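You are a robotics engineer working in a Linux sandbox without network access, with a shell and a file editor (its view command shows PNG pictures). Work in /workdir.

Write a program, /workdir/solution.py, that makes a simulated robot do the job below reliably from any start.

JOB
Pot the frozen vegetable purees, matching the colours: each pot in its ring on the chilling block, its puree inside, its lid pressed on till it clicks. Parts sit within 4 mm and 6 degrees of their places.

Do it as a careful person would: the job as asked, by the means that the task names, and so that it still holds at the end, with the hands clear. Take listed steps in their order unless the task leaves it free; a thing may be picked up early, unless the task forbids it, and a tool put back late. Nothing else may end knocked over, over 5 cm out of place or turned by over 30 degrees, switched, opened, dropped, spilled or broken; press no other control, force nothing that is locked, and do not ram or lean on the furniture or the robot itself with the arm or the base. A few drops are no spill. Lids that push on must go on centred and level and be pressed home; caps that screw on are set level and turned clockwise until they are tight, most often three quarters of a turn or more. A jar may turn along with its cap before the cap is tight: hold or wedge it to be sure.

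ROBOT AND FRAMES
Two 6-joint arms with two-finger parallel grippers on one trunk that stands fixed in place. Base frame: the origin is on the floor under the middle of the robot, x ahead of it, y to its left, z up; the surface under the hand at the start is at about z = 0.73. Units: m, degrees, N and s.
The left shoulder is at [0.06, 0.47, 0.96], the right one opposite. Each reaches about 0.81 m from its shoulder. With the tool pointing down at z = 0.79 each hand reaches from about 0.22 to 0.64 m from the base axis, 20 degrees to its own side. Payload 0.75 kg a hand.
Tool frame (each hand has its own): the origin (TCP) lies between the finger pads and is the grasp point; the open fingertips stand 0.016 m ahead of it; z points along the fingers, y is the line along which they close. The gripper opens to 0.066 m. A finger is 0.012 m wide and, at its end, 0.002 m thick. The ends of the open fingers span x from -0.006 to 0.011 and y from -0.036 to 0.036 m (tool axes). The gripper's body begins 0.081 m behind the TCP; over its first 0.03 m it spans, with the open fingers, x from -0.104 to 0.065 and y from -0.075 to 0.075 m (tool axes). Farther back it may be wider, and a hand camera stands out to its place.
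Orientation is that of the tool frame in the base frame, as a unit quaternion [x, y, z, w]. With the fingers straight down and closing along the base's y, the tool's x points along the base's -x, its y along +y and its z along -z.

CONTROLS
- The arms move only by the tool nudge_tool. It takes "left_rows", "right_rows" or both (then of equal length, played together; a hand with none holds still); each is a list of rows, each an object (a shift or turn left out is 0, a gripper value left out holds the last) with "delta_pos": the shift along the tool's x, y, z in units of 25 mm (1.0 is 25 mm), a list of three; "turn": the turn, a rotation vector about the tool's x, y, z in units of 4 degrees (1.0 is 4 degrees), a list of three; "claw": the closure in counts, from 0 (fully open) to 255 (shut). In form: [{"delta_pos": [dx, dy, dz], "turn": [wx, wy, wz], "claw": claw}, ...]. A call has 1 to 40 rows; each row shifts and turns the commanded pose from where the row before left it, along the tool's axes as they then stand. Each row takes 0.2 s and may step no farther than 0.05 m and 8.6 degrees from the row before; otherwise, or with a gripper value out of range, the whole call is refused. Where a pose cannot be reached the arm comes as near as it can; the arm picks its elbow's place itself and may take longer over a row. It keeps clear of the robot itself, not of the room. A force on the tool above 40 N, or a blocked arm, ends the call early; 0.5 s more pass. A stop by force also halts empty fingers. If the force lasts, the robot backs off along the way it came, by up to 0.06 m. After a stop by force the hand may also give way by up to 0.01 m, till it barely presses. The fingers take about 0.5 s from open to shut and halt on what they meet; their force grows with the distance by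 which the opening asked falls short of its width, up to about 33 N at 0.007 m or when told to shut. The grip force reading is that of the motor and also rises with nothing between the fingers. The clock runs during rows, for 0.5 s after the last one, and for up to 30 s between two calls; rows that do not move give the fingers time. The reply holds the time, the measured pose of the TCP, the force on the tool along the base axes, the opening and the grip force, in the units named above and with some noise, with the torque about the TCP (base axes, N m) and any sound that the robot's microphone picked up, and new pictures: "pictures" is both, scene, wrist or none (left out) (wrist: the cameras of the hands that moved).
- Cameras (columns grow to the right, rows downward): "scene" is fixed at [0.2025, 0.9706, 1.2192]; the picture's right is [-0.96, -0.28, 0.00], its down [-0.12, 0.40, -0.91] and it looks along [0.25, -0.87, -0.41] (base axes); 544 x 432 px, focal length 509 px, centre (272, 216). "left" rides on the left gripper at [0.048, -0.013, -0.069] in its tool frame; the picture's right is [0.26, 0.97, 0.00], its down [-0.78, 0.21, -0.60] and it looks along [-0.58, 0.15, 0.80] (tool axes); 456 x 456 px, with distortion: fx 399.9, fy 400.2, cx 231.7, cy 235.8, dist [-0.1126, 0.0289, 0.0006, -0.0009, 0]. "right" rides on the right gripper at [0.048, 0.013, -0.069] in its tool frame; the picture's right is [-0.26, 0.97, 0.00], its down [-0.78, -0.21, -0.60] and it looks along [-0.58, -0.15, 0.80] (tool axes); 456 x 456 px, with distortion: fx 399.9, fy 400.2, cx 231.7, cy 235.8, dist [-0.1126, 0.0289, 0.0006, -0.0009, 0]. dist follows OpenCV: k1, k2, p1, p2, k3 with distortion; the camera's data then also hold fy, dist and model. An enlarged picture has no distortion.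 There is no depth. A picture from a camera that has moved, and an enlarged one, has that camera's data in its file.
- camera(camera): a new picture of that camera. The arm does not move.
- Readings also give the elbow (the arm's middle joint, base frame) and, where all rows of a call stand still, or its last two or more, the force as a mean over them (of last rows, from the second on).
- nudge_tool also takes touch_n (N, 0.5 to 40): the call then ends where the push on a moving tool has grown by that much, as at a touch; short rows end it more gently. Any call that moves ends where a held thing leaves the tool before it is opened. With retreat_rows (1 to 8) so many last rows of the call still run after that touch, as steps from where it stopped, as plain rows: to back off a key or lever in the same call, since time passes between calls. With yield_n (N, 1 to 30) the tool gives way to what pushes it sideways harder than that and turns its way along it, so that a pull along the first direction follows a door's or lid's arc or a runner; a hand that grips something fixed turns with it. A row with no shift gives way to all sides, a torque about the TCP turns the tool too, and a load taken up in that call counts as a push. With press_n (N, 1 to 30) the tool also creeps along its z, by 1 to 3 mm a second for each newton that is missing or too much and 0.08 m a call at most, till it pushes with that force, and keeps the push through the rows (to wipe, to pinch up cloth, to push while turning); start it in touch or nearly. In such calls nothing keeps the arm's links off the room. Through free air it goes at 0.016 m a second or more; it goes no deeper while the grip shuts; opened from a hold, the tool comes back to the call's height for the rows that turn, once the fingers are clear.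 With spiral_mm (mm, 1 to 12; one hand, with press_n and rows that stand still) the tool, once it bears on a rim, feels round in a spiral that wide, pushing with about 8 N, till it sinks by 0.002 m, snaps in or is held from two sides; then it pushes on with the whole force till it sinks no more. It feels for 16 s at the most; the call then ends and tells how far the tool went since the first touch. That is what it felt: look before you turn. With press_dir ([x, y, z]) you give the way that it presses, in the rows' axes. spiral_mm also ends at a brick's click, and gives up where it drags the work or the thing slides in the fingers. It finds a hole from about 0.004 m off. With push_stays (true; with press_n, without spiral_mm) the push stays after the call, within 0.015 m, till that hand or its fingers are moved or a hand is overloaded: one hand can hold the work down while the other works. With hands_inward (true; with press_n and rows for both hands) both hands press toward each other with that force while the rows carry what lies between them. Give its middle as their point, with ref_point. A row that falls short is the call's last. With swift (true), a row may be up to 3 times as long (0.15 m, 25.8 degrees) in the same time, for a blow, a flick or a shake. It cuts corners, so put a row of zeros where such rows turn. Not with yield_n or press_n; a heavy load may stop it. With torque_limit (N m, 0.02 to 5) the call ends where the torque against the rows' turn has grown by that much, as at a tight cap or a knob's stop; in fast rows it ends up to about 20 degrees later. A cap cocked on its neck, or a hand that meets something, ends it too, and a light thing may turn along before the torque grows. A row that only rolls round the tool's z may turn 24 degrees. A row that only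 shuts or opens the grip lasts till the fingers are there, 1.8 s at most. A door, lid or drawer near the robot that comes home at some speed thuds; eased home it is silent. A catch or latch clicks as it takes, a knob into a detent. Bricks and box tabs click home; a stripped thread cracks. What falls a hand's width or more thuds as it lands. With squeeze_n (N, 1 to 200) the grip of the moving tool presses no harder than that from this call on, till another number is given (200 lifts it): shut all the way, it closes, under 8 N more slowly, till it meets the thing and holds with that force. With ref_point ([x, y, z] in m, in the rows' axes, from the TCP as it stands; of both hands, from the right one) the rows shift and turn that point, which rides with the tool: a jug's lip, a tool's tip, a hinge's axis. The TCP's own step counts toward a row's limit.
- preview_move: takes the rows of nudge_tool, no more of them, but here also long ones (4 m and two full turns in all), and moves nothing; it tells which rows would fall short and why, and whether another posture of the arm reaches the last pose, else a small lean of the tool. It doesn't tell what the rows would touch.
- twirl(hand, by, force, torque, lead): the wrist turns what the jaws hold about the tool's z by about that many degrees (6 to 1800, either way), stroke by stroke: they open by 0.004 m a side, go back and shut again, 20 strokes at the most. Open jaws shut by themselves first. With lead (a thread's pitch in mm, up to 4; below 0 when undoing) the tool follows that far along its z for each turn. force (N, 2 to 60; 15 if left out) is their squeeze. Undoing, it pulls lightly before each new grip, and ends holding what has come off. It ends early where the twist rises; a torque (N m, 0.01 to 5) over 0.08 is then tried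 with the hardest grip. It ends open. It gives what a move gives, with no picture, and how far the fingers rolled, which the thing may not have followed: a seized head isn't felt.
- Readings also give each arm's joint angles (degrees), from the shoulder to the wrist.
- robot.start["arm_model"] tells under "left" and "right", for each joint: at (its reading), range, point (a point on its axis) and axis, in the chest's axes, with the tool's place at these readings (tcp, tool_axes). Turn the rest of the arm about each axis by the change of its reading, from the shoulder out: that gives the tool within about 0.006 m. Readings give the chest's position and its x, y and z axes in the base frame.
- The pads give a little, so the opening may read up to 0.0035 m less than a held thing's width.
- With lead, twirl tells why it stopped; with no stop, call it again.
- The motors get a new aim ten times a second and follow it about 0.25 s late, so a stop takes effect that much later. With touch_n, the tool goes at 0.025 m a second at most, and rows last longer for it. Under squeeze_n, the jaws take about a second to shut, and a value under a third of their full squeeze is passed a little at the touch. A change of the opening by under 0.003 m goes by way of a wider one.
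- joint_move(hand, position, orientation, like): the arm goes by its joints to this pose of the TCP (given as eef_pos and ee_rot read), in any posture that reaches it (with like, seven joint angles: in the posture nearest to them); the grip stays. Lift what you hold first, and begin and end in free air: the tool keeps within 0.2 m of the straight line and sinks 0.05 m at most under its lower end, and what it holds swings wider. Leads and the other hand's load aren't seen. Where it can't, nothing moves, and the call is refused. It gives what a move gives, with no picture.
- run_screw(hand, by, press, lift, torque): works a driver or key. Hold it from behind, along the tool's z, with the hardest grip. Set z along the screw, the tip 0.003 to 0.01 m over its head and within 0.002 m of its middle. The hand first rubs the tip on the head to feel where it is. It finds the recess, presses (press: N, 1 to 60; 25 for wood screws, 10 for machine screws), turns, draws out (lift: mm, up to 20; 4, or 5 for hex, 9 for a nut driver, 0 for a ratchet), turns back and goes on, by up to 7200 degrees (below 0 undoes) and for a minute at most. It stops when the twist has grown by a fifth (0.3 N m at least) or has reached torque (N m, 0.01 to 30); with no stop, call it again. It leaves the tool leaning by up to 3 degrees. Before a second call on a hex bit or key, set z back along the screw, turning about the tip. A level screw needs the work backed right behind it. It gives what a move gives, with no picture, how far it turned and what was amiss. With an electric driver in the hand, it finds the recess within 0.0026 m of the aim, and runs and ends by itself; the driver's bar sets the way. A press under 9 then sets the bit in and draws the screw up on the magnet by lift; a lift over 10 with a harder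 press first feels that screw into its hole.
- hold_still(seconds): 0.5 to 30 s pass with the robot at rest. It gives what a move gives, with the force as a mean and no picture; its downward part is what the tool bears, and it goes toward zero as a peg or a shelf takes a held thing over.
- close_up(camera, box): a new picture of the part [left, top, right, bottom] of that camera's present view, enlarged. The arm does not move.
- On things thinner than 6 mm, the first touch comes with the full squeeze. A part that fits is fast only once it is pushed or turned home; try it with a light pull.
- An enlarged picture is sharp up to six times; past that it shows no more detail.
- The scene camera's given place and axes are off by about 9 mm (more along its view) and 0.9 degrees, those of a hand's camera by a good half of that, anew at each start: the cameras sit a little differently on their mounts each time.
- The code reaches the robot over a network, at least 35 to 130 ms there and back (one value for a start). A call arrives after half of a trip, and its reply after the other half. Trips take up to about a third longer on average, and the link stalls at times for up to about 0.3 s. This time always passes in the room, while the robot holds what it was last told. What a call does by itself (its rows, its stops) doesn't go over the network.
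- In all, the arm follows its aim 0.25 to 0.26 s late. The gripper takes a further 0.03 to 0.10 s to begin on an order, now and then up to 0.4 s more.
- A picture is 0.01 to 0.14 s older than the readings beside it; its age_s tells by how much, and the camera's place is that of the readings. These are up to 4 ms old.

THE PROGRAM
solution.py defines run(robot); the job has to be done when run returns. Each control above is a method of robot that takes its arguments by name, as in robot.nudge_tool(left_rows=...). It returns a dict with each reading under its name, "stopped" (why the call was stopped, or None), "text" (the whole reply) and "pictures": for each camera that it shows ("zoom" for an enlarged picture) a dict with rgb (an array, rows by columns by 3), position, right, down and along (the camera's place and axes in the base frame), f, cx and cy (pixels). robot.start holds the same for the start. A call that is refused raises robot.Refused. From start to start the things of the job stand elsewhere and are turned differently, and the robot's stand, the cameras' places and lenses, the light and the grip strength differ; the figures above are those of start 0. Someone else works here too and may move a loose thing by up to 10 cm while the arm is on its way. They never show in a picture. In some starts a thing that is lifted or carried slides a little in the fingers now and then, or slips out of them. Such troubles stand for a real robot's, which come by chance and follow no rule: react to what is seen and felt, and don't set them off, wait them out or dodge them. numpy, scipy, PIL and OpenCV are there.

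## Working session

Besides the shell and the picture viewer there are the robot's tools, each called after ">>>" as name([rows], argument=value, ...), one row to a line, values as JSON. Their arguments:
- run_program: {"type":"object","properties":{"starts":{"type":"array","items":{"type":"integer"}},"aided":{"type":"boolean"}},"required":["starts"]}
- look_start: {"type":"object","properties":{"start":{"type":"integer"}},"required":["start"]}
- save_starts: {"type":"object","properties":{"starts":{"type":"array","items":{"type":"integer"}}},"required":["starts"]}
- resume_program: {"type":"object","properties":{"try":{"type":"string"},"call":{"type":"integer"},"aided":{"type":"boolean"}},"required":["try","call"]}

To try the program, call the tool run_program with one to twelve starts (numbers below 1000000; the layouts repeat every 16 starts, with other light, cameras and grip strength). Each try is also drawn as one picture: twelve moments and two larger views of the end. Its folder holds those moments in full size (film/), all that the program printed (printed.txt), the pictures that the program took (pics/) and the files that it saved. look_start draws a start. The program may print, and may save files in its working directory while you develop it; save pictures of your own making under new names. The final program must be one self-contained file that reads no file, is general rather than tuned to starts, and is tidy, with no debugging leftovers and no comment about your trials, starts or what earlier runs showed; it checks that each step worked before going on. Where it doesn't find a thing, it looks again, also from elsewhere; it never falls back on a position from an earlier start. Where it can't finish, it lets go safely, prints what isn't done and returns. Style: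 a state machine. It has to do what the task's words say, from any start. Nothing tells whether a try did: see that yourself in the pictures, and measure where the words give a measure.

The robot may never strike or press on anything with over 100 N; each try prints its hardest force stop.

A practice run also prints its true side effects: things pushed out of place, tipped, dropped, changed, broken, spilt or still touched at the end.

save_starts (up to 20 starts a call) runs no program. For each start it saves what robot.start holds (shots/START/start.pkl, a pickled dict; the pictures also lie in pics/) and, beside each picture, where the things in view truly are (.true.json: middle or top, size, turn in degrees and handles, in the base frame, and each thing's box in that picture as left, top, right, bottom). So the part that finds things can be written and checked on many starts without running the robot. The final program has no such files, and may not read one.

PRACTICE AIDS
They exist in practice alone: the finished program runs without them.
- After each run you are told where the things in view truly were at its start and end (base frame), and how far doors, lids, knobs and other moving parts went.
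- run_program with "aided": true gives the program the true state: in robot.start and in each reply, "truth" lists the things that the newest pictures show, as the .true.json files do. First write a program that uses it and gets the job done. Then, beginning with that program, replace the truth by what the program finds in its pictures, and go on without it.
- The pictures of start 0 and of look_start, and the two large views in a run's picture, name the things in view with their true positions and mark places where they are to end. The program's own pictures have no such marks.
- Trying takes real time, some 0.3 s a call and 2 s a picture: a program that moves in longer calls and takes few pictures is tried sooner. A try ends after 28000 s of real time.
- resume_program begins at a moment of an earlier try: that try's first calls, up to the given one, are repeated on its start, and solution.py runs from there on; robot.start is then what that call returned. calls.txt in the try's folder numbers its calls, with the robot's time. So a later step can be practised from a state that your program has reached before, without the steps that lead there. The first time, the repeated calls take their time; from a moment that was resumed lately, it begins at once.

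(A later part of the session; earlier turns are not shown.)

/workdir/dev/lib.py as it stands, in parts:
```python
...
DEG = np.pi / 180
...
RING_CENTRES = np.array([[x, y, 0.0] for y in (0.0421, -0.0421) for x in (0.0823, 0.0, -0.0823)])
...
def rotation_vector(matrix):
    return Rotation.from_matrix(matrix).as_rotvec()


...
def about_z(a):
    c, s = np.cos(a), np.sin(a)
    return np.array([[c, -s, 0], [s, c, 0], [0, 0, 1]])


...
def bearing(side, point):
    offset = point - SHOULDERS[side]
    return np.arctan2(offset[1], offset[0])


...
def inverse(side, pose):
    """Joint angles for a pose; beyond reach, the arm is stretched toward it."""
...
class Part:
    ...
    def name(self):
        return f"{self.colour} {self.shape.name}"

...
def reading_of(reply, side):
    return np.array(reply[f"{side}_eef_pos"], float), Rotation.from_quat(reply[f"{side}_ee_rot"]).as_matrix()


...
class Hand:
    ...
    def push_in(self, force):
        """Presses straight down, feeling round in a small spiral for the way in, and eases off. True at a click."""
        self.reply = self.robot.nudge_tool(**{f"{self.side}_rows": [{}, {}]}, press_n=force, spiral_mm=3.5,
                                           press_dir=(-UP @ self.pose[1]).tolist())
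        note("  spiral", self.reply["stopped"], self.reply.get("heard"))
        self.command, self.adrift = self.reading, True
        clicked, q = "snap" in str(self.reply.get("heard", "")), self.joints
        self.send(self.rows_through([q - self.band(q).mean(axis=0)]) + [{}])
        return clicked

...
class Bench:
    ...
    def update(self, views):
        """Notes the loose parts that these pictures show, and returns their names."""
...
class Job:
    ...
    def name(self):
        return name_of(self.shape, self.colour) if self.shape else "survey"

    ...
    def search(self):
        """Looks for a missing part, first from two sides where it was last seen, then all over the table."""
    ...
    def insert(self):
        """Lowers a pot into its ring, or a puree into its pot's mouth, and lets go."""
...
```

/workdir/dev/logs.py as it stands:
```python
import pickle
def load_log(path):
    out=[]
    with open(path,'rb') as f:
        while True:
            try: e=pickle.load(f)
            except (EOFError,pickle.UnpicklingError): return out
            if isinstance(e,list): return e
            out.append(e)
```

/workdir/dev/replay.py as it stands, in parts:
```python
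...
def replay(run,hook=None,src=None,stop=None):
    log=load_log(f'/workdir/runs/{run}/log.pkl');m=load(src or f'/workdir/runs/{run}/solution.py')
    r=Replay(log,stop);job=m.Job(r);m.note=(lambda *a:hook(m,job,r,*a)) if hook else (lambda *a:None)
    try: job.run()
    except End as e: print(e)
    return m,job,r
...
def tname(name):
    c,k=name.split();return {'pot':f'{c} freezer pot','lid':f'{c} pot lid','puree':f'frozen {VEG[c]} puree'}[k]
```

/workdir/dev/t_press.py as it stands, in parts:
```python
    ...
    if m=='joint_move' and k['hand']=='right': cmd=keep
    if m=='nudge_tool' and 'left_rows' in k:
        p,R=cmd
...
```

```bash
cd /workdir; cat > dev/r_lid.py <<'EOF'
import glob,re,sys
for r in sorted(glob.glob('/workdir/runs/%s*'%sys.argv[1])):
    L=open(r+'/notes.txt').read().split('\n');name=''
    for i,l in enumerate(L):
        m=re.search(r'plan (\w+ \w+)',l)
        if m: name=m[1];side=re.search('left|right',l)[0][0];lean=re.search(r'lean (\d+)',l)[1]
        if ' lined ' in l: lined=l.split(' lined ')[1]
        if ' hold ' in l: hold=l.split(' hold ')[1].split(']')[1]
        if ' spiral ' in l and name.endswith(sys.argv[2]):
            why=re.sub(r'stopped in row \d \(\w+ hand\): |; the commanded.*one','',l.split(' spiral ')[1]).replace('it sank and bears again, or is held from two sides','sank')
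            nxt=L[i+1].split('pushed ')[-1] if 'pushed' in L[i+1] else L[i+1][:40]
            print(r.split('start')[1],l.split(']')[0][1:],name.split()[0],side,lean,re.sub(r'\s+',' ',lined+' '+why[:60]+' '+nxt))
EOF
python3 dev/r_lid.py 016 lid | cut -c1-190
```

```text
0 452 red r 22 [-0.5 0.1 -1.4] [ 33.1 57.2 48.3 12.6 56.7 147.1] None None False [2.5 1.3 9.5] [6.2, 4.4, 1.5]
0 461 red r 22 [0. 0.5 1.4] [ 33.8 56. 50.5 10.5 54.2 155.2] sank snap True [5.5 5.4 1.7] [4.0, 2.5, -2.2]
0 487 green r 34 [0.7 0.8 2. ] [ 38.3 60.6 45.6 16.8 42.1 153.1] sank snap True [ 1.3 4.1 -1.7] [2.2, 0.7, -5.1]
0 536 orange l 22 [-0.832 -0.705 -0.158] [ -30.9 54.3 55.6 -26. 48. -130.3] sank snap True [ 0. -0.6 1.4] [-5.2, 2.4, -2.2]
0 566 purple r 22 [-0.32 -0.979 -0.271] [ 50.9 44.3 78.8 -39.6 46.3 -104.7] sank snap True [ 1.1 4.3 -2.3] [3.5, 3.9, -4.5]
0 593 white r 26 [-0.625 0.494 -0.274] [ 41.4 54.2 54.7 21.8 52.4 129.7] sank snap True [ 0.6 4.1 -2.2] [3.5, 3.1, -3.8]
0 616 yellow r 38 [-1.1 -0.4 -2.9] [ 49.4 59.3 50.4 11.4 34.7 161. ] None None False [ 1.2 1.8 -1.9] [-0.4, 1.0, 3.8]
0 618 yellow r 38 [-1.1 -0.4 -2.9] [ 49.4 59.3 50.4 11.4 34.7 161. ] None None False [ 0.8 3. -1.3] [-0.4, -0.1, 2.6]
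0 629 yellow r 38 [ 0.086 -0.089 -0.199] [ 49.5 58.8 50.9 11.4 34.5 160.9] sank snap True [ 5.1 6. -3.7] [7.0, 7.2, -4.7]
1 461 red r 34 [-0.964 -0.13 -0.57 ] [ 40.4 48.9 69.7 -18.8 31.4 -151.6] sank snap True [ 2.9 3.3 -3.2] [6.8, 4.7, -5.7]
1 488 green r 34 [-1. -0.3 1.5] [ 40.6 61.7 43.5 9.6 44.4 160.7] sank snap True [2.8 3.8 0.2] [6.8, 7.1, -4.7]
1 540 orange l 26 [ 0.4 -1. 1.7] [ -30.8 55.8 55.1 -28.9 50.2 -125.4] None None False [ 6. -3.2 3.8] [-3.7, 1.5, 1.9]
1 559 orange l 26 [-0.169 0.638 0.017] [ -34.6 46.5 86.7 -117.4 12.7 -53.9] sank False [ 5.7 -3.1 5.4] [-0.8, 0.9, -3.6]
1 670 white r 22 [ 0.8 -0.7 -2.5] [ 45.1 57.2 48.1 7.8 58.8 152.6] sank False [7. 5.1 6.4] [-0.9, -1.2, -3.4]
1 682 white r 22 [0. 0.3 1.3] [ 46.7 49.8 65.3 4.3 38.9 153.7] sank snap True [2.5 5.3 0.9] [1.0, 1.7, -5.1]
1 713 yellow r 38 [-0.9 0.6 2.5] [ 50.1 58.6 50.8 12.4 35.9 157.5] sank snap True [1.9 2.9 0.6] [4.6, 6.2, -5.5]
10 414 red r 22 [-0.9 0.2 1.4] [ 32.7 54. 56.1 17.8 47.9 147.7] sank snap True [ 3.9 1.3 -1.1] [0.7, -0.4, -4.6]
10 511 green l 34 [ 0.4 -0.6 -1.4] [ -38.8 60.4 46.5 -17.6 41.4 -152.2] sank snap True [ 2.8 -5.4 -0.1] [4.8, -4.1, -3.2]
10 559 orange l 22 [0.5 0.4 1.1] [ -34.3 54.1 54.3 -9.3 51.2 -158.8] sank False [ 7.6 -9. 7.7] [2.2, -1.5, -2.8]
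10 570 orange l 22 [0.7 0.3 1.2] [ -29.6 49.9 70. -41. 34.5 -103.6] sank snap True [-0.084 -0.516 0.118] [0.6, -0.7, -3.4]
10 594 purple r 14 [ 0.5 -0.1 3.2] [ 43.8 52.9 54.9 -4.9 68.9 -136.6] None None False [ 1.7 3. 10.6] [6.0, 4.3, 1.4]
10 605 purple r 14 [-0.07 -0.349 0.797] [ 45. 55.5 50.4 -8.2 73.1 -104.7] sank False [4.2 1.5 6.7] [-0.5, -0.3, -2.6]
10 616 purple r 14 [-0.2 0.8 1.1] [ 44.3 41.5 81.6 -11.9 35.9 -155.1] sank snap True [ 2.4 2.8 -2.7] [1.0, 1.6, -5.3]
10 643 white r 26 [-0.134 0.416 -0.608] [ 44.5 52.2 58.6 12.2 46.3 152.3] sank snap True [ 2.1 3.7 -3.1] [0.6, -0.2, -4.6]
10 671 yellow r 40 [ 0.512 -0.361 0.479] [ 50.2 54.4 62.9 16.9 18. 154. ] sank snap True [ 0.8 2.5 -2. ] [1.9, 1.9, -4.9]
11 367 red r 30 [ 0.354 0.053 -0.969] [ 50.7 59.1 47.2 8. 49.8 157.7] sank snap True [3.1 1. 0.4] [7.1, 8.3, -5.6]
11 394 green r 26 [-0.1 0.1 -2.3] [ 54.2 50.9 63. 16.2 49.1 134.5] sank snap True [ 0.9 6.9 -4.2] [0.3, -0.2, -4.7]
11 423 orange r 26 [ 0.683 0.336 -0.494] [ 63.4 42. 80.7 9.8 35.1 153.9] sank snap True [ 1.4 4.8 -2.5] [2.0, 4.2, -4.3]
11 455 purple r 26 [-0.9 -0.3 2.9] [ 51.5 54.3 52.8 -11.9 65.5 -129.9] None None False [ 6.8 5.9 11. ] [4.7, 3.8, 0.9]
11 464 purple r 26 [-0.158 -0.295 0.984] [ 49.6 51.8 58. -6.4 59.7 -159.3] sank snap True [ 3.4 0.4 -0.1] [0.0, 0.1, -3.1]
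11 492 white r 38 [-0.458 -0.397 0.82 ] [ 46.8 36.6 94.8 45.9 30.2 102. ] sank snap True [ 0. 2.3 -1.7] [0.5, 0.9, -5.5]
11 519 yellow r 34 [-0.071 0.322 0.438] [49.1 44.9 77. 32.2 67.8 70. ] sank snap True [-0.5 2.1 -4.8] [-0.3, -1.4, -4.4]
12 504 red r 26 [-0.109 0.154 0.793] [ 34.3 57.9 47.5 12.1 52.5 158.3] sank False [12.7 12.4 11.8] [5.8, 3.6, -3.5]
12 513 red r 26 [-0.071 -0.789 0.047] [31.9 49.6 77. 72. 17.5 98. ] sank snap True [ 2.7 2.4 -0.8] [2.2, 0.4, -4.3]
12 539 green r 44 [-0.868 -0.396 -0.562] [ 36.4 62.7 46.6 35.2 34.7 132.1] sank snap True [1.7 3.8 3.7] [7.0, 3.3, -5.0]
12 585 orange l 26 [ 0.28 0.037 -0.001] [ -30.6 55.6 52.3 -16.2 50.6 -147.4] sank False [ 7.3 -8.4 8.2] [-0.4, -0.3, -3.6]
12 594 orange l 26 [-0.3 0.7 1.5] [ -28.6 48.1 77.7 -62.4 20.8 -100.3] None None False [ 0.2 -0.3 8.6] [3.3, -1.3, 0.4]
12 607 orange l 26 [ 0.454 0.215 -0.077] [-24. 56.9 57.4 -48.1 48.7 -91.6] None None False [ 1.1 -0.5 9.7] [7.2, -3.4, 1.2]
12 637 orange l 26 [-0.3 0.3 -2.6] [-36.8 54.7 54.8 9.3 46.5 155.1] sank snap True [ 0.4 -4.3 -0.5] [5.1, -4.1, -3.4]
12 666 purple r 22 [-0.279 -0.355 -0.836] [ 37.6 48.3 65.7 19. 50.5 135.6] sank snap True [ 1.2 1.2 -1.5] [1.8, 1.5, -5.0]
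12 692 white r 30 [ 0.856 -0.743 0.113] [ 43.2 55.8 52.5 18.6 46.4 146.8] sank False [4.8 7.6 2.7] [-0.5, -0.6, -3.5]
12 701 white r 30 [-0.1 -0.9 -1.4] [41.2 50. 77.4 82.4 19.9 82.3] sank snap True [ 2.6 2.2 -2.1] [-1.3, -2.3, -3.7]
12 750 yellow r 46 [1.2 0.1 0.9] [ 48.7 61.6 47.8 17.5 28.1 159.7] sank snap True [ 2.4 6. -2.5] [0.4, -1.1, -4.6]
13 356 red r 34 [-0.9 -0.8 -1.4] [ 44. 60.5 46.1 12.6 42.5 160.5] sank snap True [ 1.4 2.2 -2. ] [7.0, 6.6, -4.8]
13 384 green r 22 [ 1.1 -0. 1.7] [ 47.6 52.9 56.3 12.2 52.8 150.4] None None False [3.5 5.2 9.8] [-1.7, -2.2, 3.9]
13 393 green r 22 [ 0.5 -0.6 1.3] [ 44.5 59.1 44.6 21.4 65.8 116.2] sank snap True [1.5 1.9 3.8] [4.3, 2.8, -3.3]
13 419 orange r 22 [-0.5 -0.6 1.2] [ 64.3 50.3 61.7 -24. 66.6 -88.1] sank snap True [ 0.026 0.25 -0.825] [1.7, 5.6, -3.8]
13 440 purple r 26 [0.8 0.3 2.3] [ 36.9 54.6 54.4 15.3 49.2 148.4] sank False [10.8 8.1 11.3] [6.1, 4.5, -3.9]
13 450 purple r 26 [ 0.3 -0.8 2.3] [ 36.9 46.7 81. 58.8 13.4 103.2] sank snap True [1.7 4.8 1.1] [-1.1, -0.7, -4.2]
13 476 white r 26 [-0.1 0.6 1.4] [ 41.4 40. 82.5 15. 34.5 152. ] sank snap True [ 0.6 3.1 -1.4] [-1.2, -0.6, -3.2]
13 499 yellow r 22 [ 0.6 -0.5 2.3] [ 42.8 33.5 93.6 26.6 40.9 114.6] sank snap True [ 1.1 0.8 -1.9] [1.6, 0.1, -4.2]
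14 442 red r 22 [-0.99 -0.642 0.204] [ 35.5 56.4 50. 6.4 54.2 155.7] sank snap True [ 3.9 2. -0.8] [-1.6, -1.9, -3.6]
14 469 green r 34 [-0.2 0.5 -1.4] [ 40.5 63.7 38.9 8.2 46.9 158.3] sank snap True [4. 4.8 1.6] [7.2, 7.1, -4.7]
14 518 orange l 26 [-0.7 -0.5 1.2] [ -35.5 57.4 49.1 -3.6 51.9 -159. ] sank False [ 4.2 -5.8 11.5] [5.4, -4.2, -3.2]
14 529 orange l 26 [0.258 0.293 0.778] [ -35.9 49.4 71.9 -9.8 21.6 -151. ] sank snap True [ 2.5 -2.4 -0.9] [0.0, -0.1, -4.6]
14 560 purple r 26 [-0.861 0.138 0.62 ] [ 49.4 52. 58.8 -21.6 62.7 -105.7] sank snap True [ 1.9 2. -1.3] [3.8, 4.7, -5.5]
14 588 white r 26 [ 0.703 -0.206 0.149] [ 44.3 53.1 58.2 14.2 44.4 142.9] sank snap True [2.3 5.9 2. ] [7.2, 7.3, -3.9]
14 615 yellow r 42 [ 0.2 -1. -0.3] [ 50.5 60. 49.9 9.1 30.5 160.4] sank snap True [2.5 3.3 1. ] [5.2, 5.8, -6.5]
2 398 red r 30 [-0.177 0.578 0.836] [ 33.6 58.8 48.3 13.5 46.1 155.7] sank snap True [4.4 5.2 0.5] [-3.3, -2.4, -3.9]
2 429 green l 38 [-0.233 0.25 -0.577] [ -35.2 67.2 32.4 -20.7 51.4 -163.1] None None False [ 2.5 -2.2 -0.4] [0.9, -1.5, 1.6]
2 431 green l 38 [-0.233 0.25 -0.577] [ -35.2 67.2 32.4 -20.7 51.4 -163.1] sank snap True [11. -9.6 2. ] [6.3, -4.3, -5.6]
2 472 orange l 26 [-0.4 0. 3.1] [ -31.4 53.6 56.2 -13.6 45.4 -154. ] sank False [ 9.5 -6.3 8.7] [-2.1, 1.2, -2.1]
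2 518 orange l 30 [-0.901 0.528 -0.512] [-40.3 56.4 52.5 23.2 47.5 129.9] sank snap True [ 5.5 -3.6 -0.1] [3.7, -3.5, -5.0]
2 545 purple r 18 [0.2 0.7 2.6] [ 41.4 65.7 29.1 -2. 82.3 -145.1] sank snap True [2.5 0.8 3.9] [1.6, 0.7, -4.6]
2 570 white r 30 [-0.2 0.1 1.2] [ 43.1 57.3 50.4 12.4 46.6 156.8] sank snap True [3.1 3.6 3.5] [9.1, 8.6, -3.4]
2 597 yellow r 46 [ 0.72 0.208 -0.835] [ 48.6 63.1 45.6 12.8 28.4 163.4] sank snap True [ 5.4 4.8 -0.1] [3.6, 4.0, -5.3]
3 473 red r 26 [-0.833 -0.263 -0.111] [ 34.5 56.6 49.9 11.9 51.1 157.1] sank snap True [1.6 3.3 0.5] [-3.1, -1.9, -3.4]
3 501 green r 34 [ 0.193 -0.535 0.682] [ 39.9 62.3 41.3 15.9 45.4 153.9] sank False [11.6 13.5 12.4] [-2.4, -2.6, -1.9]
3 515 green r 34 [1.2 0.2 1.4] [ 40.2 55.8 60.8 28.9 19.5 140.4] sank snap True [ 0.7 3.6 -0.1] [-1.8, -0.5, -4.7]
3 563 orange l 22 [-0.4 -0. 1. ] [ -34.4 53.3 56. -10.6 55.3 -156.2] None None False [ 2. -1.5 10.8] [4.8, -3.7, 1.1]
3 573 orange l 22 [-0.9 0.6 -2.8] [ -32. 59.8 44. -17.1 67.8 -123.2] sank False [ 7.9 -3.8 7.3] [9.9, -6.6, -2.5]
3 582 orange l 22 [0.2 0. 2.6] [ -28.7 53.5 60.5 -34.8 53.1 -106.8] None None False [ 3.5 -2.2 7.7] [4.5, -2.8, 3.0]
3 687 purple r 22 [-0.8 0.1 -2.2] [ 38.5 42.9 77.2 13.2 39.4 155.1] sank snap True [ 1.8 3. -0.8] [-2.0, -1.3, -4.1]
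5 436 red r 26 [0.4 1. 1.4] [ 34.9 57.3 49. 7.9 51.6 157.9] sank snap True [4.3 4. 5.7] [3.4, 2.2, -4.5]
5 461 green r 38 [-0. -0.4 -2.9] [ 39.7 65.2 38.9 10.8 40.9 159.4] sank snap True [4.5 2.8 1.6] [9.6, 9.2, -5.9]
5 509 orange l 34 [-0.3 -1.1 2.8] [ -32.2 56.4 53. -14.3 42.1 -156.1] sank False [ 8.6 -5.3 11.6] [10.9, -5.8, -3.5]
5 519 orange l 34 [-1. 0.5 -2.1] [-31.9 51.5 75.1 -82. 11.6 -87.5] sank snap True [ 0.1 -1.4 -3.2] [1.4, -1.3, -5.1]
5 545 purple r 22 [-0.6 0.2 2.2] [ 36.2 44.2 79.1 33.6 35.8 116.2] sank snap True [1.7 2.3 1.6] [2.8, 2.6, -5.1]
5 570 white r 30 [-0.592 -0.424 -0.227] [ 46.7 53.7 57.5 1.9 40.2 155.7] sank snap True [ 2.2 7.3 -1.5] [5.5, 5.8, -4.8]
5 619 yellow l 22 [-0.9 0.4 2. ] [ -33.7 49.4 62.9 -18. 55. -132.2] sank snap True [ 2.4 -2.3 -1.7] [-0.9, -0.2, -3.6]
6 411 red r 38 [-0.5 -0.1 1.2] [ 42.5 62. 44.5 16.1 35.7 153.4] sank snap True [1.6 4.3 3.1] [2.1, 0.7, -4.6]
6 448 green r 26 [ 0.3 -0.4 1.1] [ 52. 63.4 35.3 -5.5 63.1 -156.9] sank snap True [ 2.5 2.1 -0.2] [3.2, 3.2, -4.5]
6 477 orange r 30 [-0.6 0.6 2. ] [ 54.4 43.1 79.1 10.9 28.4 160.1] sank snap True [2. 4.6 0.5] [-0.1, 0.7, -4.6]
6 502 purple r 26 [ 0.5 -0.4 1.8] [ 37.4 56.4 50.1 10.8 49.9 154. ] sank snap True [ 3.9 3.6 -1.7] [0.9, 0.1, -4.3]
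6 530 white r 26 [-0.2 1. 1.5] [ 39.5 45. 72.9 23. 42.8 126.4] sank snap True [-0. 4.5 -1.9] [0.5, -0.3, -4.4]
6 554 yellow r 38 [-0.255 -0.175 0.821] [38.8 57.3 51.7 32.5 83.9 66.2] sank snap True [-0.7 0.3 -2.9] [-1.2, -0.5, -3.2]
9 462 red r 34 [0.339 0.742 0.02 ] [ 32.1 56.9 53.7 15. 37.9 157.1] sank snap True [4.8 6.1 5.9] [4.9, 3.8, -4.7]
9 509 green l 40 [-0.9 0.3 1.1] [-44.2 65.6 40.5 29.7 36.9 122.6] sank snap True [ 1.7 -0.2 -4.1] [9.2, -8.8, -5.7]
9 555 orange l 30 [-0.8 -0.3 1.7] [ -30.8 58. 48.8 -15.1 45.6 -158.6] None None False [ 1.8 -3.4 8.3] [3.8, -2.3, 2.1]
9 565 orange l 30 [-0.7 0.3 -2.4] [ -30.7 57.6 50.6 -15.6 44.2 -158. ] sank snap True [ 5.7 -5. -0.2] [-2.5, 0.6, -4.8]
9 592 purple r 22 [0.7 0.1 1.7] [ 33.3 53.3 55.6 21.4 59.1 123.7] sank snap True [2.7 4.3 1. ] [3.2, 1.6, -3.8]
9 617 white r 26 [ 0.727 -0.547 -0.483] [ 41.8 60.1 43.7 11.6 52.9 156.5] sank False [ 5.1 11.2 6.9] [-0.6, -0.1, -3.3]
9 630 white r 26 [ 0.5 -1. -1.2] [43. 50.2 77.8 90.4 6.4 77.6] sank snap True [ 2.8 2.2 -0.9] [-0.7, -0.3, -4.4]
9 655 yellow r 44 [0.3 0.1 3.3] [ 46.3 63.3 44.3 20.5 30.8 152.4] sank snap True [ 2.5 4.7 -0. ] [7.9, 8.0, -5.3]
```

```bash
cd /workdir/dev; cat > r_spiral.py <<'EOF'
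"""true offset at the start of each spiral: radial, tangential (mm), tilt; outcome"""
from replay import *
import glob,re
from lib import *
kind=sys.argv[2];rows=[]
for r in sorted(glob.glob('/workdir/runs/%s*'%sys.argv[1])):
    log=load_log(r+'/log.pkl');N=open(r+'/notes.txt').read().split('\n')
    plans=[(int(l[1:l.index(']')]),re.search(r'plan (\w+ \w+)',l)[1]) for l in N if ' plan ' in l]
    T={};last={};prev=None
    for i,(m,k,rep) in enumerate(log):
        if isinstance(rep,str): continue
        if m=='camera':
            T={t['name']:t for t in rep.get('truth',[])};last.update(T);at=prev
        if 'spiral_mm' in k and 'spiral_mm' not in log[i-2][1]:
            name=[n for j,n in plans if j<i][-1];side='left' if 'left_rows' in k else 'right'
            if not name.endswith(kind): continue
            P=lambda x:np.array(x[f'{side}_eef_pos']);a=bearing(side,P(prev));R=about_z(a)
            t=T.get(tname(name));p=last.get(tname(name.split()[0]+' pot'))
            off=(np.array(t['centre'])+P(prev)-P(at)-p['centre'])@R*1000 if t and p else np.full(3,np.nan)
            ok='snap' in str(rep.get('heard'))
            rows.append((ok,*off))
            if len(sys.argv)>3 or not ok: print(r.split('start')[1],i,name,side[0],'OK' if ok else '--',np.round(off,1),t and t['tilt'],'moved',np.round((P(rep)-P(prev))@R*1000,1),'%.1fs'%(rep['time']-prev['time']),np.round(np.array(rep[f'{side}_force'])@R,0),rep['text'].split('\n')[-1][:90] if not rep['stopped'] else '')
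        if 'time' in rep and m!='camera': prev=rep
A=np.array(rows,float)
for ok in(1,0):
    B=A[A[:,0]==ok];print(ok,len(B),'mean',np.nanmean(B[:,1:],0),'std',np.nanstd(B[:,1:],0),'n',np.isfinite(B[:,1]).sum())
EOF
python3 r_spiral.py 016 lid; python3 - <<'EOF'
from replay import *
log=load_log('/workdir/runs/016_start0/log.pkl')
for i in (452,461): print({k:v for k,v in log[i][2].items() if k not in('pictures',) and not k.startswith(('left','right','chest'))})
EOF
```

```text
0 452 red lid r -- [-0.2 -0.8 32.9] 1 moved [ 2.   0.7 -4.2] 18.0s [-6.  1. 10.] chest axes: [[1.0, 0.0, 0.0002], [0.0, 1.0, -0.0001], [-0.0002, 0.0001, 1.0]]
0 616 yellow lid r -- [nan nan nan] None moved [  2.5  -1.5 -14.1] 18.2s [ 6. -1.  9.] chest axes: [[1.0, 0.0, 0.0002], [0.0, 1.0, 0.0], [-0.0002, 0.0, 1.0]]
1 540 orange lid l -- [ 0.9 -2.1 35.5] 1 moved [  3.9   0.3 -12.5] 18.6s [-8. -1. 11.] chest axes: [[1.0, 0.0, 0.0003], [0.0, 1.0, 0.0], [-0.0003, 0.0, 1.0]]
1 559 orange lid l -- [ 2.  -3.2 34.8] 1 moved [  2.2  -0.8 -13.2] 10.6s [-2.  1.  3.] 
1 670 white lid r -- [nan nan nan] None moved [ 6.1 -0.2 -9. ] 4.6s [ 7. -1.  3.] 
10 559 orange lid l -- [-0.9  2.4 33.9] 1 moved [  7.7  -2.1 -11.6] 6.8s [-4.  0.  3.] 
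10 594 purple lid r -- [nan nan nan] None moved [ 2.8  1.2 -6.9] 17.8s [-6. -2.  9.] chest axes: [[1.0, 0.0, 0.0001], [0.0, 1.0, 0.0], [-0.0001, 0.0, 1.0]]
10 605 purple lid r -- [nan nan nan] None moved [  3.1  -2.1 -10.5] 6.2s [-4. -1.  3.] 
11 455 purple lid r -- [nan nan nan] None moved [ 9.8 -1.6 -6.7] 19.2s [ 2. -1.  8.] chest axes: [[1.0, 0.0, 0.0001], [0.0, 1.0, 0.0], [-0.0001, 0.0, 1.0]]
12 504 red lid r -- [ 0.2 -0.8 34.2] 1 moved [ 11.8   1.1 -13.4] 7.0s [-2.  0.  4.] 
12 585 orange lid l -- [ 1.4  1.3 33.3] 1 moved [  6.8  -2.9 -10.4] 4.9s [-6.  0.  1.] 
12 594 orange lid l -- [-0.3  3.6 34.2] 3 moved [ 0.9  0.  -8. ] 17.7s [2. 2. 9.] stops so far: 1
12 607 orange lid l -- [ 3.8  2.6 33.7] 2 moved [ 0.4 -0.9 -4.7] 17.8s [-4. -2.  8.] stops so far: 1
12 692 white lid r -- [nan nan nan] None moved [  7.    1.7 -14.8] 7.5s [ 4. -1.  4.] 
13 384 green lid r -- [ 1.2 -1.1 35.7] 0 moved [ 3.8  1.5 -6.7] 18.2s [-7. -1.  9.] chest axes: [[1.0, 0.0, 0.0001], [0.0, 1.0, 0.0], [-0.0001, 0.0, 1.0]]
13 440 purple lid r -- [nan nan nan] None moved [  8.5  -1.2 -13.5] 7.7s [-3. -0.  1.] 
14 518 orange lid l -- [-0.2  0.6 35.3] 0 moved [  4.6  -2.4 -13.2] 5.6s [-1. -0.  4.] 
2 429 green lid l -- [ 0.8  0.6 32.8] 1 moved [  2.7   0.5 -14.6] 18.4s [-11.  -2.   9.] chest axes: [[1.0, 0.0, 0.0002], [0.0, 1.0, 0.0], [-0.0002, 0.0, 1.0]]
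2 472 orange lid l -- [-10.5   0.5  36.1] 1 moved [  8.    0.2 -14.3] 6.9s [-0. -0.  2.] 
3 501 green lid r -- [ 0.3  0.2 34.5] 2 moved [ 11.8   1.9 -11.5] 15.0s [ 4. -1.  3.] 
3 563 orange lid l -- [ 0.3 -1.8 34.9] 2 moved [ 3.8 -0.1 -5.2] 17.9s [ 4.  0. 10.] chest axes: [[1.0, 0.0, 0.0003], [0.0, 1.0, 0.0], [-0.0003, 0.0, 1.0]]
3 573 orange lid l -- [-0.3 -3.  30.6] 2 moved [ 7.3  0.8 -9. ] 12.7s [-5. -0.  1.] 
3 582 orange lid l -- [-2.1 -3.7 36. ] 2 moved [ 3.5 -0.6 -9.6] 18.5s [3. 1. 9.] chest axes: [[1.0, 0.0, 0.0002], [0.0, 1.0, 0.0001], [-0.0002, -0.0001, 1.0]]
5 509 orange lid l -- [ 0.5 -2.1 37.3] 1 moved [  7.5   1.6 -15.4] 11.6s [-1.  0.  2.] 
9 555 orange lid l -- [ 1.1 -0.1 35.8] 1 moved [ 3.3 -0.3 -8. ] 17.7s [-3. -1. 10.] chest axes: [[1.0, 0.0, 0.0001], [0.0, 1.0, 0.0], [-0.0001, 0.0, 1.0]]
9 617 white lid r -- [nan nan nan] None moved [  9.4   4.3 -10.7] 7.1s [ 2. -1.  3.] 
1 66 mean [-0.33  0.21 33.83] std [1.33 1.08 1.63] n 35
0 26 mean [-0.11 -0.38 34.53] std [2.79 2.02 1.51] n 18
{'stopped': None, 'text': "time: 865.4\nleft_eef_pos: [0.3959, 0.5399, 1.0619]\nleft_ee_rot: [0.916, 0.267, 0.294, -0.053]\nleft_force: [-0.3, 0.1, 0.3]\nleft_mean force: [0.27, -0.17, -0.03]\nleft_wrist_torque: [-0.04, 0.0, 0.01]\nleft_opening: 0.0659\nleft_grasp_force: 0.1\nleft_joint angles: [-4.7, -23.2, 0.0, 119.5, -15.6, 52.0, -146.0]\nleft_elbow: [-0.0031, 0.4651, 1.2589]\nright_eef_pos: [0.5739, -0.0907, 0.8009]\nright_ee_rot: [0.844, 0.498, 0.171, -0.106]\nright_force: [-5.7, -2.4, 9.5]\nright_mean force: [-0.7, 0.67, 9.11]\nright_wrist_torque: [0.17, 0.04, -0.1]\nright_opening: 0.0559\nright_grasp_force: 33.3\nright_joint angles: [32.9, 56.5, 0.0, 51.2, 14.2, 52.6, 145.1]\nright_elbow: [0.2979, -0.3161, 1.076]\nright joints allow a turn about the tool's z of: [30.0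, -320.0]\nthe right tool went since the first touch: [-0.0023, -0.0002, -0.0011]\nchest position: [-0.0001, 0.0001, 0.9599]\nchest axes: [[1.0, 0.0, 0.0002], [0.0, 1.0, -0.0001], [-0.0002, 0.0001, 1.0]]", 'time': 865.4, 'the right tool went since the first touch': [-0.0023, -0.0002, -0.0011], 'truth': [{'name': 'chilling block', 'centre': [0.532, -0.001, 0.74], 'size': [0.25, 0.17, 0.02], 'yaw': -90.0, 'tilt': 0, 'foot_top_z': [0.73, 0.75]}, {'name': 'orange freezer pot', 'centre': [0.576, 0.08, 0.758], 'size': [0.051, 0.051, 0.044], 'yaw': 24.0, 'tilt': 0, 'foot_top_z': [0.736, 0.78]}, {'name': 'frozen carrot puree', 'centre': [0.577, 0.08, 0.755], 'size': [0.039, 0.039, 0.031], 'yaw': -151.0, 'tilt': 0, 'foot_top_z': [0.74, 0.771]}, {'name': 'green freezer pot', 'centre': [0.575, -0.002, 0.758], 'size': [0.051, 0.051, 0.044], 'yaw': 60.0, 'tilt': 0, 'foot_top_z': [0.736, 0.78]}, {'name': 'frozen pea puree', 'centre': [0.575, -0.003, 0.755], 'size': [0.039, 0.039, 0.031], 'yaw': 81.0, 'tilt': 0, 'foot_top_z': [0.74, 0.771]}, {'name': 'red freezer pot', 'centre': [0.573, -0.084, 0.76], 'size': [0.051, 0.051, 0.044], 'yaw': -95.0, 'tilt': 5, 'foot_top_z': [0.735, 0.784]}, {'name': 'frozen tomato puree', 'centre': [0.574, -0.084, 0.757], 'size': [0.039, 0.039, 0.031], 'yaw': 46.0, 'tilt': 5, 'foot_top_z': [0.739, 0.775]}, {'name': 'yellow freezer pot', 'centre': [0.492, 0.081, 0.758], 'size': [0.051, 0.051, 0.044], 'yaw': -36.0, 'tilt': 0, 'foot_top_z': [0.736, 0.78]}, {'name': 'frozen pumpkin puree', 'centre': [0.492, 0.081, 0.755], 'size': [0.039, 0.039, 0.031], 'yaw': -160.0, 'tilt': 0, 'foot_top_z': [0.74, 0.771]}, {'name': 'white freezer pot', 'centre': [0.49, -0.002, 0.758], 'size': [0.051, 0.051, 0.044], 'yaw': -140.0, 'tilt': 0, 'foot_top_z': [0.736, 0.78]}, {'name':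 'frozen potato puree', 'centre': [0.489, -0.004, 0.755], 'size': [0.039, 0.039, 0.031], 'yaw': 134.0, 'tilt': 0, 'foot_top_z': [0.74, 0.771]}, {'name': 'purple freezer pot', 'centre': [0.491, -0.085, 0.758], 'size': [0.051, 0.051, 0.044], 'yaw': 98.0, 'tilt': 0, 'foot_top_z': [0.736, 0.78]}, {'name': 'frozen beetroot puree', 'centre': [0.493, -0.086, 0.755], 'size': [0.039, 0.039, 0.031], 'yaw': 119.0, 'tilt': 0, 'foot_top_z': [0.74, 0.771]}, {'name': 'orange pot lid', 'centre': [0.669, -0.468, 0.742], 'size': [0.058, 0.057, 0.016], 'yaw': 18.0, 'tilt': 10, 'foot_top_z': [0.73, 0.755]}, {'name': 'green pot lid', 'centre': [0.398, -0.15, 0.743], 'size': [0.058, 0.057, 0.016], 'yaw': 175.0, 'tilt': 11, 'foot_top_z': [0.728, 0.757]}, {'name': 'red pot lid', 'centre': [0.574, -0.083, 0.787], 'size': [0.058, 0.057, 0.016], 'yaw': -18.0, 'tilt': 4, 'foot_top_z': [0.777, 0.797]}]}
{'stopped': 'stopped in row 2 (right hand): it sank and bears again, or is held from two sides; the commanded pose is now the measured one', 'text': "time: 878.3\nleft_eef_pos: [0.3959, 0.54, 1.062]\nleft_ee_rot: [0.916, 0.267, 0.294, -0.053]\nleft_force: [0.7, 0.1, 0.0]\nleft_mean force: [0.04, -0.14, -0.1]\nleft_wrist_torque: [-0.01, -0.03, -0.01]\nleft_opening: 0.0659\nleft_grasp_force: 0.1\nleft_joint angles: [-4.7, -23.2, 0.0, 119.5, -15.6, 52.0, -146.0]\nleft_elbow: [-0.0031, 0.4651, 1.2589]\nright_eef_pos: [0.5774, -0.0875, 0.7914]\nright_ee_rot: [0.875, 0.441, 0.174, -0.097]\nright_force: [-4.0, -2.7, 1.9]\nright_mean force: [-3.72, -2.62, 8.39]\nright_wrist_torque: [0.1, -0.1, 0.02]\nright_opening: 0.0559\nright_grasp_force: 32.9\nright_joint angles: [33.9, 57.8, 0.0, 50.4, 10.8, 50.8, 155.0]\nright_elbow: [0.2971, -0.3111, 1.0691]\nright joints allow a turn about the tool's z of: [20.0, -330.0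]\nthe right tool went since the first touch: [0.001, 0.0032, -0.0104]\nchest position: [0.0, 0.0001, 0.9599]\nchest axes: [[1.0, 0.0, 0.0001], [0.0, 1.0, 0.0], [-0.0001, 0.0, 1.0]]\nheard: snap\nstopped in row 2 (right hand): it sank and bears again, or is held from two sides; the commanded pose is now the measured one", 'time': 878.3, 'the right tool went since the first touch': [0.001, 0.0032, -0.0104], 'heard': 'snap', 'stopped in row 2 (right hand)': 'it sank and bears again, or is held from two sides; the commanded pose is now the measured one', 'truth': [{'name': 'chilling block', 'centre': [0.532, -0.001, 0.74], 'size': [0.25, 0.17, 0.02], 'yaw': -90.0, 'tilt': 0, 'foot_top_z': [0.73, 0.75]}, {'name': 'orange freezer pot', 'centre': [0.576, 0.08, 0.758], 'size': [0.051, 0.051, 0.044], 'yaw': 24.0, 'tilt': 0, 'foot_top_z': [0.736, 0.78]}, {'name': 'frozen carrot puree', 'centre': [0.577, 0.08, 0.755], 'size': [0.039, 0.039, 0.031], 'yaw': -151.0, 'tilt': 0, 'foot_top_z': [0.74, 0.771]}, {'name': 'green freezer pot', 'centre': [0.575, -0.002, 0.758], 'size': [0.051, 0.051, 0.044], 'yaw': 60.0, 'tilt': 0, 'foot_top_z': [0.736, 0.78]}, {'name': 'frozen pea puree', 'centre': [0.575, -0.003, 0.755], 'size': [0.039, 0.039, 0.031], 'yaw': 81.0, 'tilt': 0, 'foot_top_z': [0.74, 0.771]}, {'name': 'red freezer pot', 'centre': [0.576, -0.081, 0.761], 'size': [0.051, 0.051, 0.044], 'yaw': -93.0, 'tilt': 7, 'foot_top_z': [0.734, 0.787]}, {'name': 'frozen tomato puree', 'centre': [0.577, -0.083, 0.758], 'size': [0.039, 0.039, 0.031], 'yaw': 49.0, 'tilt': 7, 'foot_top_z': [0.74, 0.776]}, {'name': 'yellow freezer pot', 'centre': [0.492, 0.082, 0.758], 'size': [0.051, 0.051, 0.044], 'yaw': -36.0, 'tilt': 0, 'foot_top_z': [0.736, 0.78]}, {'name': 'frozen pumpkin puree', 'centre': [0.492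, 0.081, 0.755], 'size': [0.039, 0.039, 0.031], 'yaw': -160.0, 'tilt': 0, 'foot_top_z': [0.74, 0.771]}, {'name': 'white freezer pot', 'centre': [0.491, -0.002, 0.758], 'size': [0.051, 0.051, 0.044], 'yaw': -140.0, 'tilt': 0, 'foot_top_z': [0.736, 0.78]}, {'name': 'frozen potato puree', 'centre': [0.489, -0.004, 0.755], 'size': [0.039, 0.039, 0.031], 'yaw': 134.0, 'tilt': 0, 'foot_top_z': [0.74, 0.771]}, {'name': 'purple freezer pot', 'centre': [0.491, -0.084, 0.758], 'size': [0.051, 0.051, 0.044], 'yaw': 98.0, 'tilt': 0, 'foot_top_z': [0.736, 0.78]}, {'name': 'frozen beetroot puree', 'centre': [0.494, -0.086, 0.755], 'size': [0.039, 0.039, 0.031], 'yaw': 119.0, 'tilt': 0, 'foot_top_z': [0.74, 0.771]}, {'name': 'orange pot lid', 'centre': [0.669, -0.468, 0.742], 'size': [0.058, 0.057, 0.016], 'yaw': 18.0, 'tilt': 10, 'foot_top_z': [0.73, 0.755]}, {'name': 'green pot lid', 'centre': [0.398, -0.15, 0.743], 'size': [0.058, 0.057, 0.016], 'yaw': 175.0, 'tilt': 11, 'foot_top_z': [0.728, 0.757]}, {'name': 'red pot lid', 'centre': [0.577, -0.08, 0.778], 'size': [0.058, 0.057, 0.016], 'yaw': -26.0, 'tilt': 7, 'foot_top_z': [0.766, 0.79]}]}
```

```bash
cd /workdir/dev; cat > r_spiral.py <<'EOF'
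"""true offset at the start of each spiral: radial, tangential (mm), tilt; outcome"""
from replay import *
import glob,re
from lib import *
np.set_printoptions(precision=0,suppress=True,linewidth=200,formatter={'float':lambda x:'%3.0f'%x})
kind=sys.argv[2];rows=[]
for r in sorted(glob.glob('/workdir/runs/%s*'%sys.argv[1])):
    log=load_log(r+'/log.pkl');N=open(r+'/notes.txt').read().split('\n')
    plans=[(int(l[1:l.index(']')]),re.search(r'plan (\w+ \w+)',l)[1]) for l in N if ' plan ' in l]
    TR=lambda rep:{t['name']:t for t in rep.get('truth',[])};tries={}
    for i,(m,k,rep) in enumerate(log):
        if isinstance(rep,str): continue
        if 'spiral_mm' in k and 'spiral_mm' not in log[i-2][1]:
            name=[n for j,n in plans if j<i][-1];side='left' if 'left_rows' in k else 'right'
            if not name.endswith(kind): continue
            tries[name]=tries.get(name,0)+1
            P=lambda x:np.array(x[f'{side}_eef_pos']);a=bearing(side,P(prev));R=about_z(a)
            def state(rep):
                T=TR(rep);t=T.get(tname(name));p=T.get(tname(name.split()[0]+' pot'))
                return ((np.array(t['centre'])-p['centre'])@R*1000 if t and p else np.full(3,np.nan)),t and t['tilt'],p and p['tilt']
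            ok='snap' in str(rep.get('heard'));b,e=state(prev),state(rep);q=inverse(side,reading_of(prev,side))/DEG
            turn=rotation_vector(reading_of(rep,side)[1]@reading_of(prev,side)[1].T)@R/DEG
            blk=(np.array(TR(rep)['chilling block']['centre'])-TR(prev)['chilling block']['centre'])@R*1000
            if tries[name]==1: rows.append((ok,*b[0],q[2]))
            if np.isfinite(b[0][0]) and(len(sys.argv)>3 or not ok) and tries[name]==1: print('%2s'%r.split('start')[1],i,name[:3],'OK' if ok else '--',*b,'->',*e,'moved',(P(rep)-P(prev))@R*1000,'turn',turn,'blk %.0f'%blk[0],'%2.0fs'%(rep['time']-prev['time']),np.array(rep.get(f'{side}_mean force',rep[f'{side}_force']))@R,'elb %.0f'%q[2])
        if 'time' in rep and m!='camera': prev=rep
A=np.array(rows,float);np.set_printoptions(formatter=None,precision=1)
for ok in(1,0):
    B=A[A[:,0]==ok];print(ok,len(B),'mean',np.nanmean(B[:,1:],0),'std',np.nanstd(B[:,1:],0),'n',np.isfinite(B[:,1]).sum())
EOF
python3 r_spiral.py 016 lid v | sort -k4,4 -s
```

```text
 0 452 red -- [ -1  -1  32] 1 0 -> [  1   0  27] 4 5 moved [  2   1  -4] turn [  0  -2   0] blk 0 18s [ -0   1   9] elb 48
 1 540 ora -- [  0  -2  36] 2 0 -> [  5  -4  24] 21 1 moved [  4   0 -13] turn [ -0  -2   0] blk 0 19s [ -0  -1   9] elb 55
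10 559 ora -- [ -1   2  34] 0 0 -> [  5   1  26] 15 4 moved [  8  -2 -12] turn [ -3  -4   0] blk 0  7s [  1   0   9] elb 54
12 504 red -- [  0   0  34] 2 0 -> [  5   2  23] 21 3 moved [ 12   1 -13] turn [  0  -4  -1] blk 0  7s [ -6   1   9] elb 48
12 585 ora -- [  1   1  33] 1 0 -> [  5  -0  25] 20 2 moved [  7  -3 -10] turn [ -2  -3   0] blk 0  5s [ -2  -1   8] elb 52
13 384 gre -- [  1  -1  35] 1 0 -> [  5  -2  29] 2 1 moved [  4   1  -7] turn [  0  -2   1] blk 0 18s [ -0   0   9] elb 56
14 518 ora -- [  0   0  35] 1 0 -> [  4   0  24] 16 1 moved [  5  -2 -13] turn [ -1  -3  -0] blk 0  6s [ -2  -1   8] elb 49
 2 429 gre -- [  1   1  33] 1 0 -> [  1   1  19] 1 1 moved [  3   1 -15] turn [ -0  -2  -0] blk 0 18s [ -5  -1  10] elb 32
 2 472 ora -- [-10   0  37] 1 0 -> [ -3   1  23] 16 0 moved [  8   0 -14] turn [ -0  -3   1] blk 0  7s [ -1  -0  10] elb 56
 3 501 gre -- [  0   0  35] 2 0 -> [  9   2  24] 24 1 moved [ 12   2 -11] turn [  1  -4  -1] blk 0 15s [ -1   1   9] elb 41
 3 563 ora -- [ -0  -1  34] 3 0 -> [  3  -1  30] 2 2 moved [  4  -0  -5] turn [  0  -2  -0] blk 0 18s [  0   1   9] elb 56
 5 509 ora -- [  1  -3  37] 1 0 -> [  6  -1  25] 21 1 moved [  7   2 -15] turn [  0  -3   0] blk 0 12s [ -0   0   9] elb 53
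 9 555 ora -- [  2  -1  36] 1 0 -> [  7  -2  28] 5 0 moved [  3  -0  -8] turn [  0  -2  -0] blk 0 18s [ -0   0   9] elb 49
 0 487 gre OK [  1   0  35] 1 0 -> [  1   1  18] 1 1 moved [  2   1 -18] turn [  1  -2   0] blk 1  5s [ -4  -0   8] elb 46
 0 536 ora OK [  2  -1  34] 2 0 -> [  1  -1  18] 2 1 moved [ -1   4 -16] turn [ -1  -2  -0] blk 0  8s [ -5  -2   8] elb 56
 1 461 red OK [ -1  -0  35] 6 0 -> [  0   0  18] 1 1 moved [  4   1 -20] turn [  0  -2   0] blk 1  4s [ -3  -1   7] elb 70
 1 488 gre OK [ -1   1  35] 1 0 -> [  0   0  18] 1 1 moved [  4   1 -17] turn [  0  -2  -1] blk 0  8s [  1   0   8] elb 43
10 414 red OK [ -1   1  36] 5 0 -> [  1  -1  17] 5 5 moved [  4  -2 -18] turn [ -0  -2  -0] blk 0  8s [ -3   1   8] elb 56
10 511 gre OK [  0   0  32] 1 0 -> [  1  -1  17] 2 2 moved [  4  -2 -15] turn [ -0  -2   0] blk 0  5s [ -4   0   7] elb 47
10 671 yel OK [  0   0  36] 4 0 -> [  1   1  17] 2 2 moved [  2   2 -17] turn [  1  -1  -0] blk 0  5s [ -4   1   7] elb 63
11 367 red OK [  1   1  32] 1 0 -> [  1  -1  18] 1 1 moved [  2  -1 -15] turn [  1  -2  -0] blk 0  8s [ -3   1   8] elb 47
11 394 gre OK [ -3  -1  32] 1 0 -> [  0   0  18] 0 0 moved [  6   3 -17] turn [  1  -2   0] blk 0  4s [ -2   0   8] elb 63
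11 423 ora OK [  1   0  34] 1 0 -> [  0   0  18] 2 2 moved [  4   2 -18] turn [  0  -1  -0] blk 0  4s [ -3  -0   7] elb 81
12 539 gre OK [  0   0  33] 1 0 -> [  0   0  18] 1 1 moved [  3   2 -16] turn [  1  -3  -1] blk 0  9s [ -1  -0   8] elb 47
12 750 yel OK [ -1  -2  37] 2 0 -> [  1  -1  18] 1 1 moved [  5   2 -20] turn [  0  -2  -0] blk 1  4s [-10   1   7] elb 48
13 356 red OK [  0   0  33] 1 0 -> [  0   0  18] 1 1 moved [  3  -0 -16] turn [  1  -2  -0] blk 1  7s [ -6   1   9] elb 46
13 419 ora OK [ -1   1  35] 0 0 -> [  0   0  18] 0 0 moved [  0  -1 -18] turn [ -0  -1   0] blk 0  4s [ -2   1   7] elb 62
14 442 red OK [ -2   0  33] 1 0 -> [  0   0  18] 1 1 moved [  5  -1 -16] turn [  0  -1  -0] blk 0  7s [  0   1   8] elb 50
14 469 gre OK [ -1   1  33] 1 0 -> [  1   0  17] 3 2 moved [  3   1 -15] turn [  0  -2   0] blk 1  8s [ -4   1   8] elb 39
 2 398 red OK [  0   0  34] 0 0 -> [  2   1  17] 8 8 moved [  6   1 -15] turn [  1  -2  -0] blk 1  6s [ -6   1   8] elb 48
 3 473 red OK [ -1  -1  34] 2 0 -> [  1   1  18] 1 1 moved [  4   1 -16] turn [  0  -1  -0] blk 1  9s [ -4  -0   8] elb 50
 5 436 red OK [ -1  -0  35] 2 0 -> [  1  -1  17] 2 2 moved [  3  -0 -17] turn [  0  -1   0] blk 0  4s [ -7   1   6] elb 49
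 5 461 gre OK [  0   0  31] 1 0 -> [  0   0  18] 2 2 moved [  4   0 -13] turn [  0  -3  -0] blk 0  6s [ -2   1   7] elb 39
 6 411 red OK [  0   1  36] 0 0 -> [  1   1  17] 3 2 moved [  3   0 -18] turn [  1  -2  -0] blk 0  7s [ -3   1   8] elb 45
 6 448 gre OK [ -1  -1  35] 1 0 -> [  1  -1  18] 1 1 moved [  2   0 -16] turn [ -0  -1   0] blk 0  4s [ -5   0   6] elb 35
 6 477 ora OK [ -1   1  35] 0 0 -> [  1   1  18] 3 3 moved [  4   0 -17] turn [ -0  -1  -0] blk 0  9s [ -4  -1   9] elb 79
 9 462 red OK [  0   0  33] 0 0 -> [  1   0  17] 2 2 moved [  5   1 -16] turn [  0  -2  -0] blk 0  8s [ -4  -0   8] elb 54
 9 509 gre OK [  1  -0  35] 1 0 -> [  0   0  18] 1 1 moved [  1   2 -24] turn [  1  -3   0] blk 0 16s [  1   1  10] elb 40
1 49 mean [-0.3  0.  34.1 57.2] std [ 1.1  0.7  1.5 14.8] n 25
0 20 mean [-0.5 -0.5 34.7 50.4] std [2.8 1.2 1.5 5.8] n 13
```

```bash
cd /workdir; python3 - <<'EOF'
import glob,re,sys
sys.path.insert(0,'dev')
from replay import *
from lib import *
np.set_printoptions(precision=0,suppress=True,linewidth=200,formatter={'float':lambda x:'%3.0f'%x})
for r in sorted(glob.glob('/workdir/runs/016*')):
    L=open(r+'/notes.txt').read().split('\n');name='';log=load_log(r+'/log.pkl')
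    for i,l in enumerate(L):
        m=re.search(r'plan (\w+ \w+)',l)
        if m: name=m[1];side=re.search('left|right',l)[0];lean=re.search(r'lean (\d+)',l)[1]
        if ' lined ' in l: n0=int(l[1:l.index(']')])
        if ' spiral ' in l and name.endswith('pot'):
            n=int(l[1:l.index(']')]);TR=lambda k:{t['name']:t for t in log[k][2].get('truth',[])}
            rd=reading_of(log[n0][2],side);R=about_z(bearing(side,rd[0]));b=TR(n0)['chilling block']
            def st(k):
                t=TR(k)[tname(name)];b=TR(k)['chilling block'];rings=RING_CENTRES@about_z(b['yaw']*DEG).T+b['centre'];d=np.array(t['centre'])-rings
                d=d[np.linalg.norm(d,axis=1).argmin()];return '%s t%d'%((d-[0,0,.018])@R*1000,t['tilt'])
            print(r.split('start')[1],n,name[:3],side[0],lean,'elb %.0f'%(inverse(side,rd)[2]/DEG),'lined',st(n0),'|',*[st(k) for k in range(n0+1,n)],'| after',st(n),'FAIL' if '!!!' in L[i+1] else '', 'blk',(np.array(TR(n)['chilling block']['centre'])-b['centre'])*1000)
EOF
```

```text
0 140 ora l 26 elb 54 lined [  2   0  17] t0 | [  3  -1  12] t0 [  3  -1  12] t0 [  3  -1  12] t0 [  3  -1  12] t0 | after [  3   1   0] t1  blk [  1  -1   0]
0 192 whi l 26 elb 63 lined [  1   2  17] t1 | [  2   1  12] t0 [  2   1  12] t0 [  1   0  11] t0 [  2  -1  11] t0 | after [  1   0   0] t0  blk [  1   0   0]
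1 86 red r 26 elb 53 lined [ -0  -1  16] t0 | [  0  -1  10] t1 [  0  -1  10] t1 [  1  -0  10] t1 [  1  -0  10] t0 | after [ -1  -1   4] t12 FAIL blk [  0   0   0]
1 131 gre l 42 elb 55 lined [  1  -3  17] t1 | [  1  -3  13] t0 [  2  -2  13] t0 [  2  -2  13] t1 [  2  -1  12] t1 | after [  1  -1   1] t1 FAIL blk [  0   0   0]
14 133 ora l 26 elb 51 lined [  1   1  19] t0 | [  1  -0  16] t0 [  1   1  12] t0 [  1   1  10] t1 [  1  -0  10] t2 [  2   1  11] t4 [  3  -0  11] t4 [  3  -0  11] t6 [  3  -0  11] t6 | after [ -2  -1   2] t6 FAIL blk [  3  -2   0]
5 132 ora l 30 elb 47 lined [  2  -1  19] t0 | [  3  -0  10] t0 [  3  -0  10] t0 [  3  -1  10] t0 [  3  -1  10] t1 [  2  -2  10] t2 [  3  -1  10] t3 [  3  -1  10] t4 [  3  -1  10] t4 | after [ -2   0   0] t1 FAIL blk [  1  -1   0]
5 198 whi l 34 elb 68 lined [  3  -0  18] t0 | [  3  -0  12] t1 [  3  -0  12] t1 [  3  -0  12] t0 [  3  -1  12] t1 | after [  1  -0   1] t2  blk [  0   0   0]
5 225 yel l 26 elb 70 lined [  2  -2  18] t0 | [  2  -1  12] t0 [  2  -1  12] t0 [  2  -1  12] t0 [  2  -1  12] t1 | after [  2  -0   0] t1  blk [  0   0   0]
6 66 red l 30 elb 52 lined [  1  -0  16] t0 | [  1  -0  12] t0 [  1  -0  12] t0 [  1  -0  12] t0 [  1  -0  11] t0 | after [  1   0   0] t0  blk [  0  -1   0]
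6 189 whi l 30 elb 51 lined [  2   1  16] t1 | [  1   2  14] t0 [  2   1  12] t0 [  2   1  12] t0 [  2   1  12] t0 | after [  1   0   0] t0 FAIL blk [  0   0   0]
9 117 gre l 44 elb 47 lined [  3  -1  16] t0 | [  2  -2  13] t0 [  3  -1  12] t0 [  3  -0  12] t0 [  3  -1  12] t0 | after [  0  -1   0] t0 FAIL blk [  2  -1   0]
9 208 whi l 30 elb 54 lined [  1  -1  19] t0 | [  4   1  21] t0 [  2  -1  13] t0 [  3  -0  12] t0 [  3  -0  13] t1 | after [  2  -0   0] t1  blk [  0   0   0]
```

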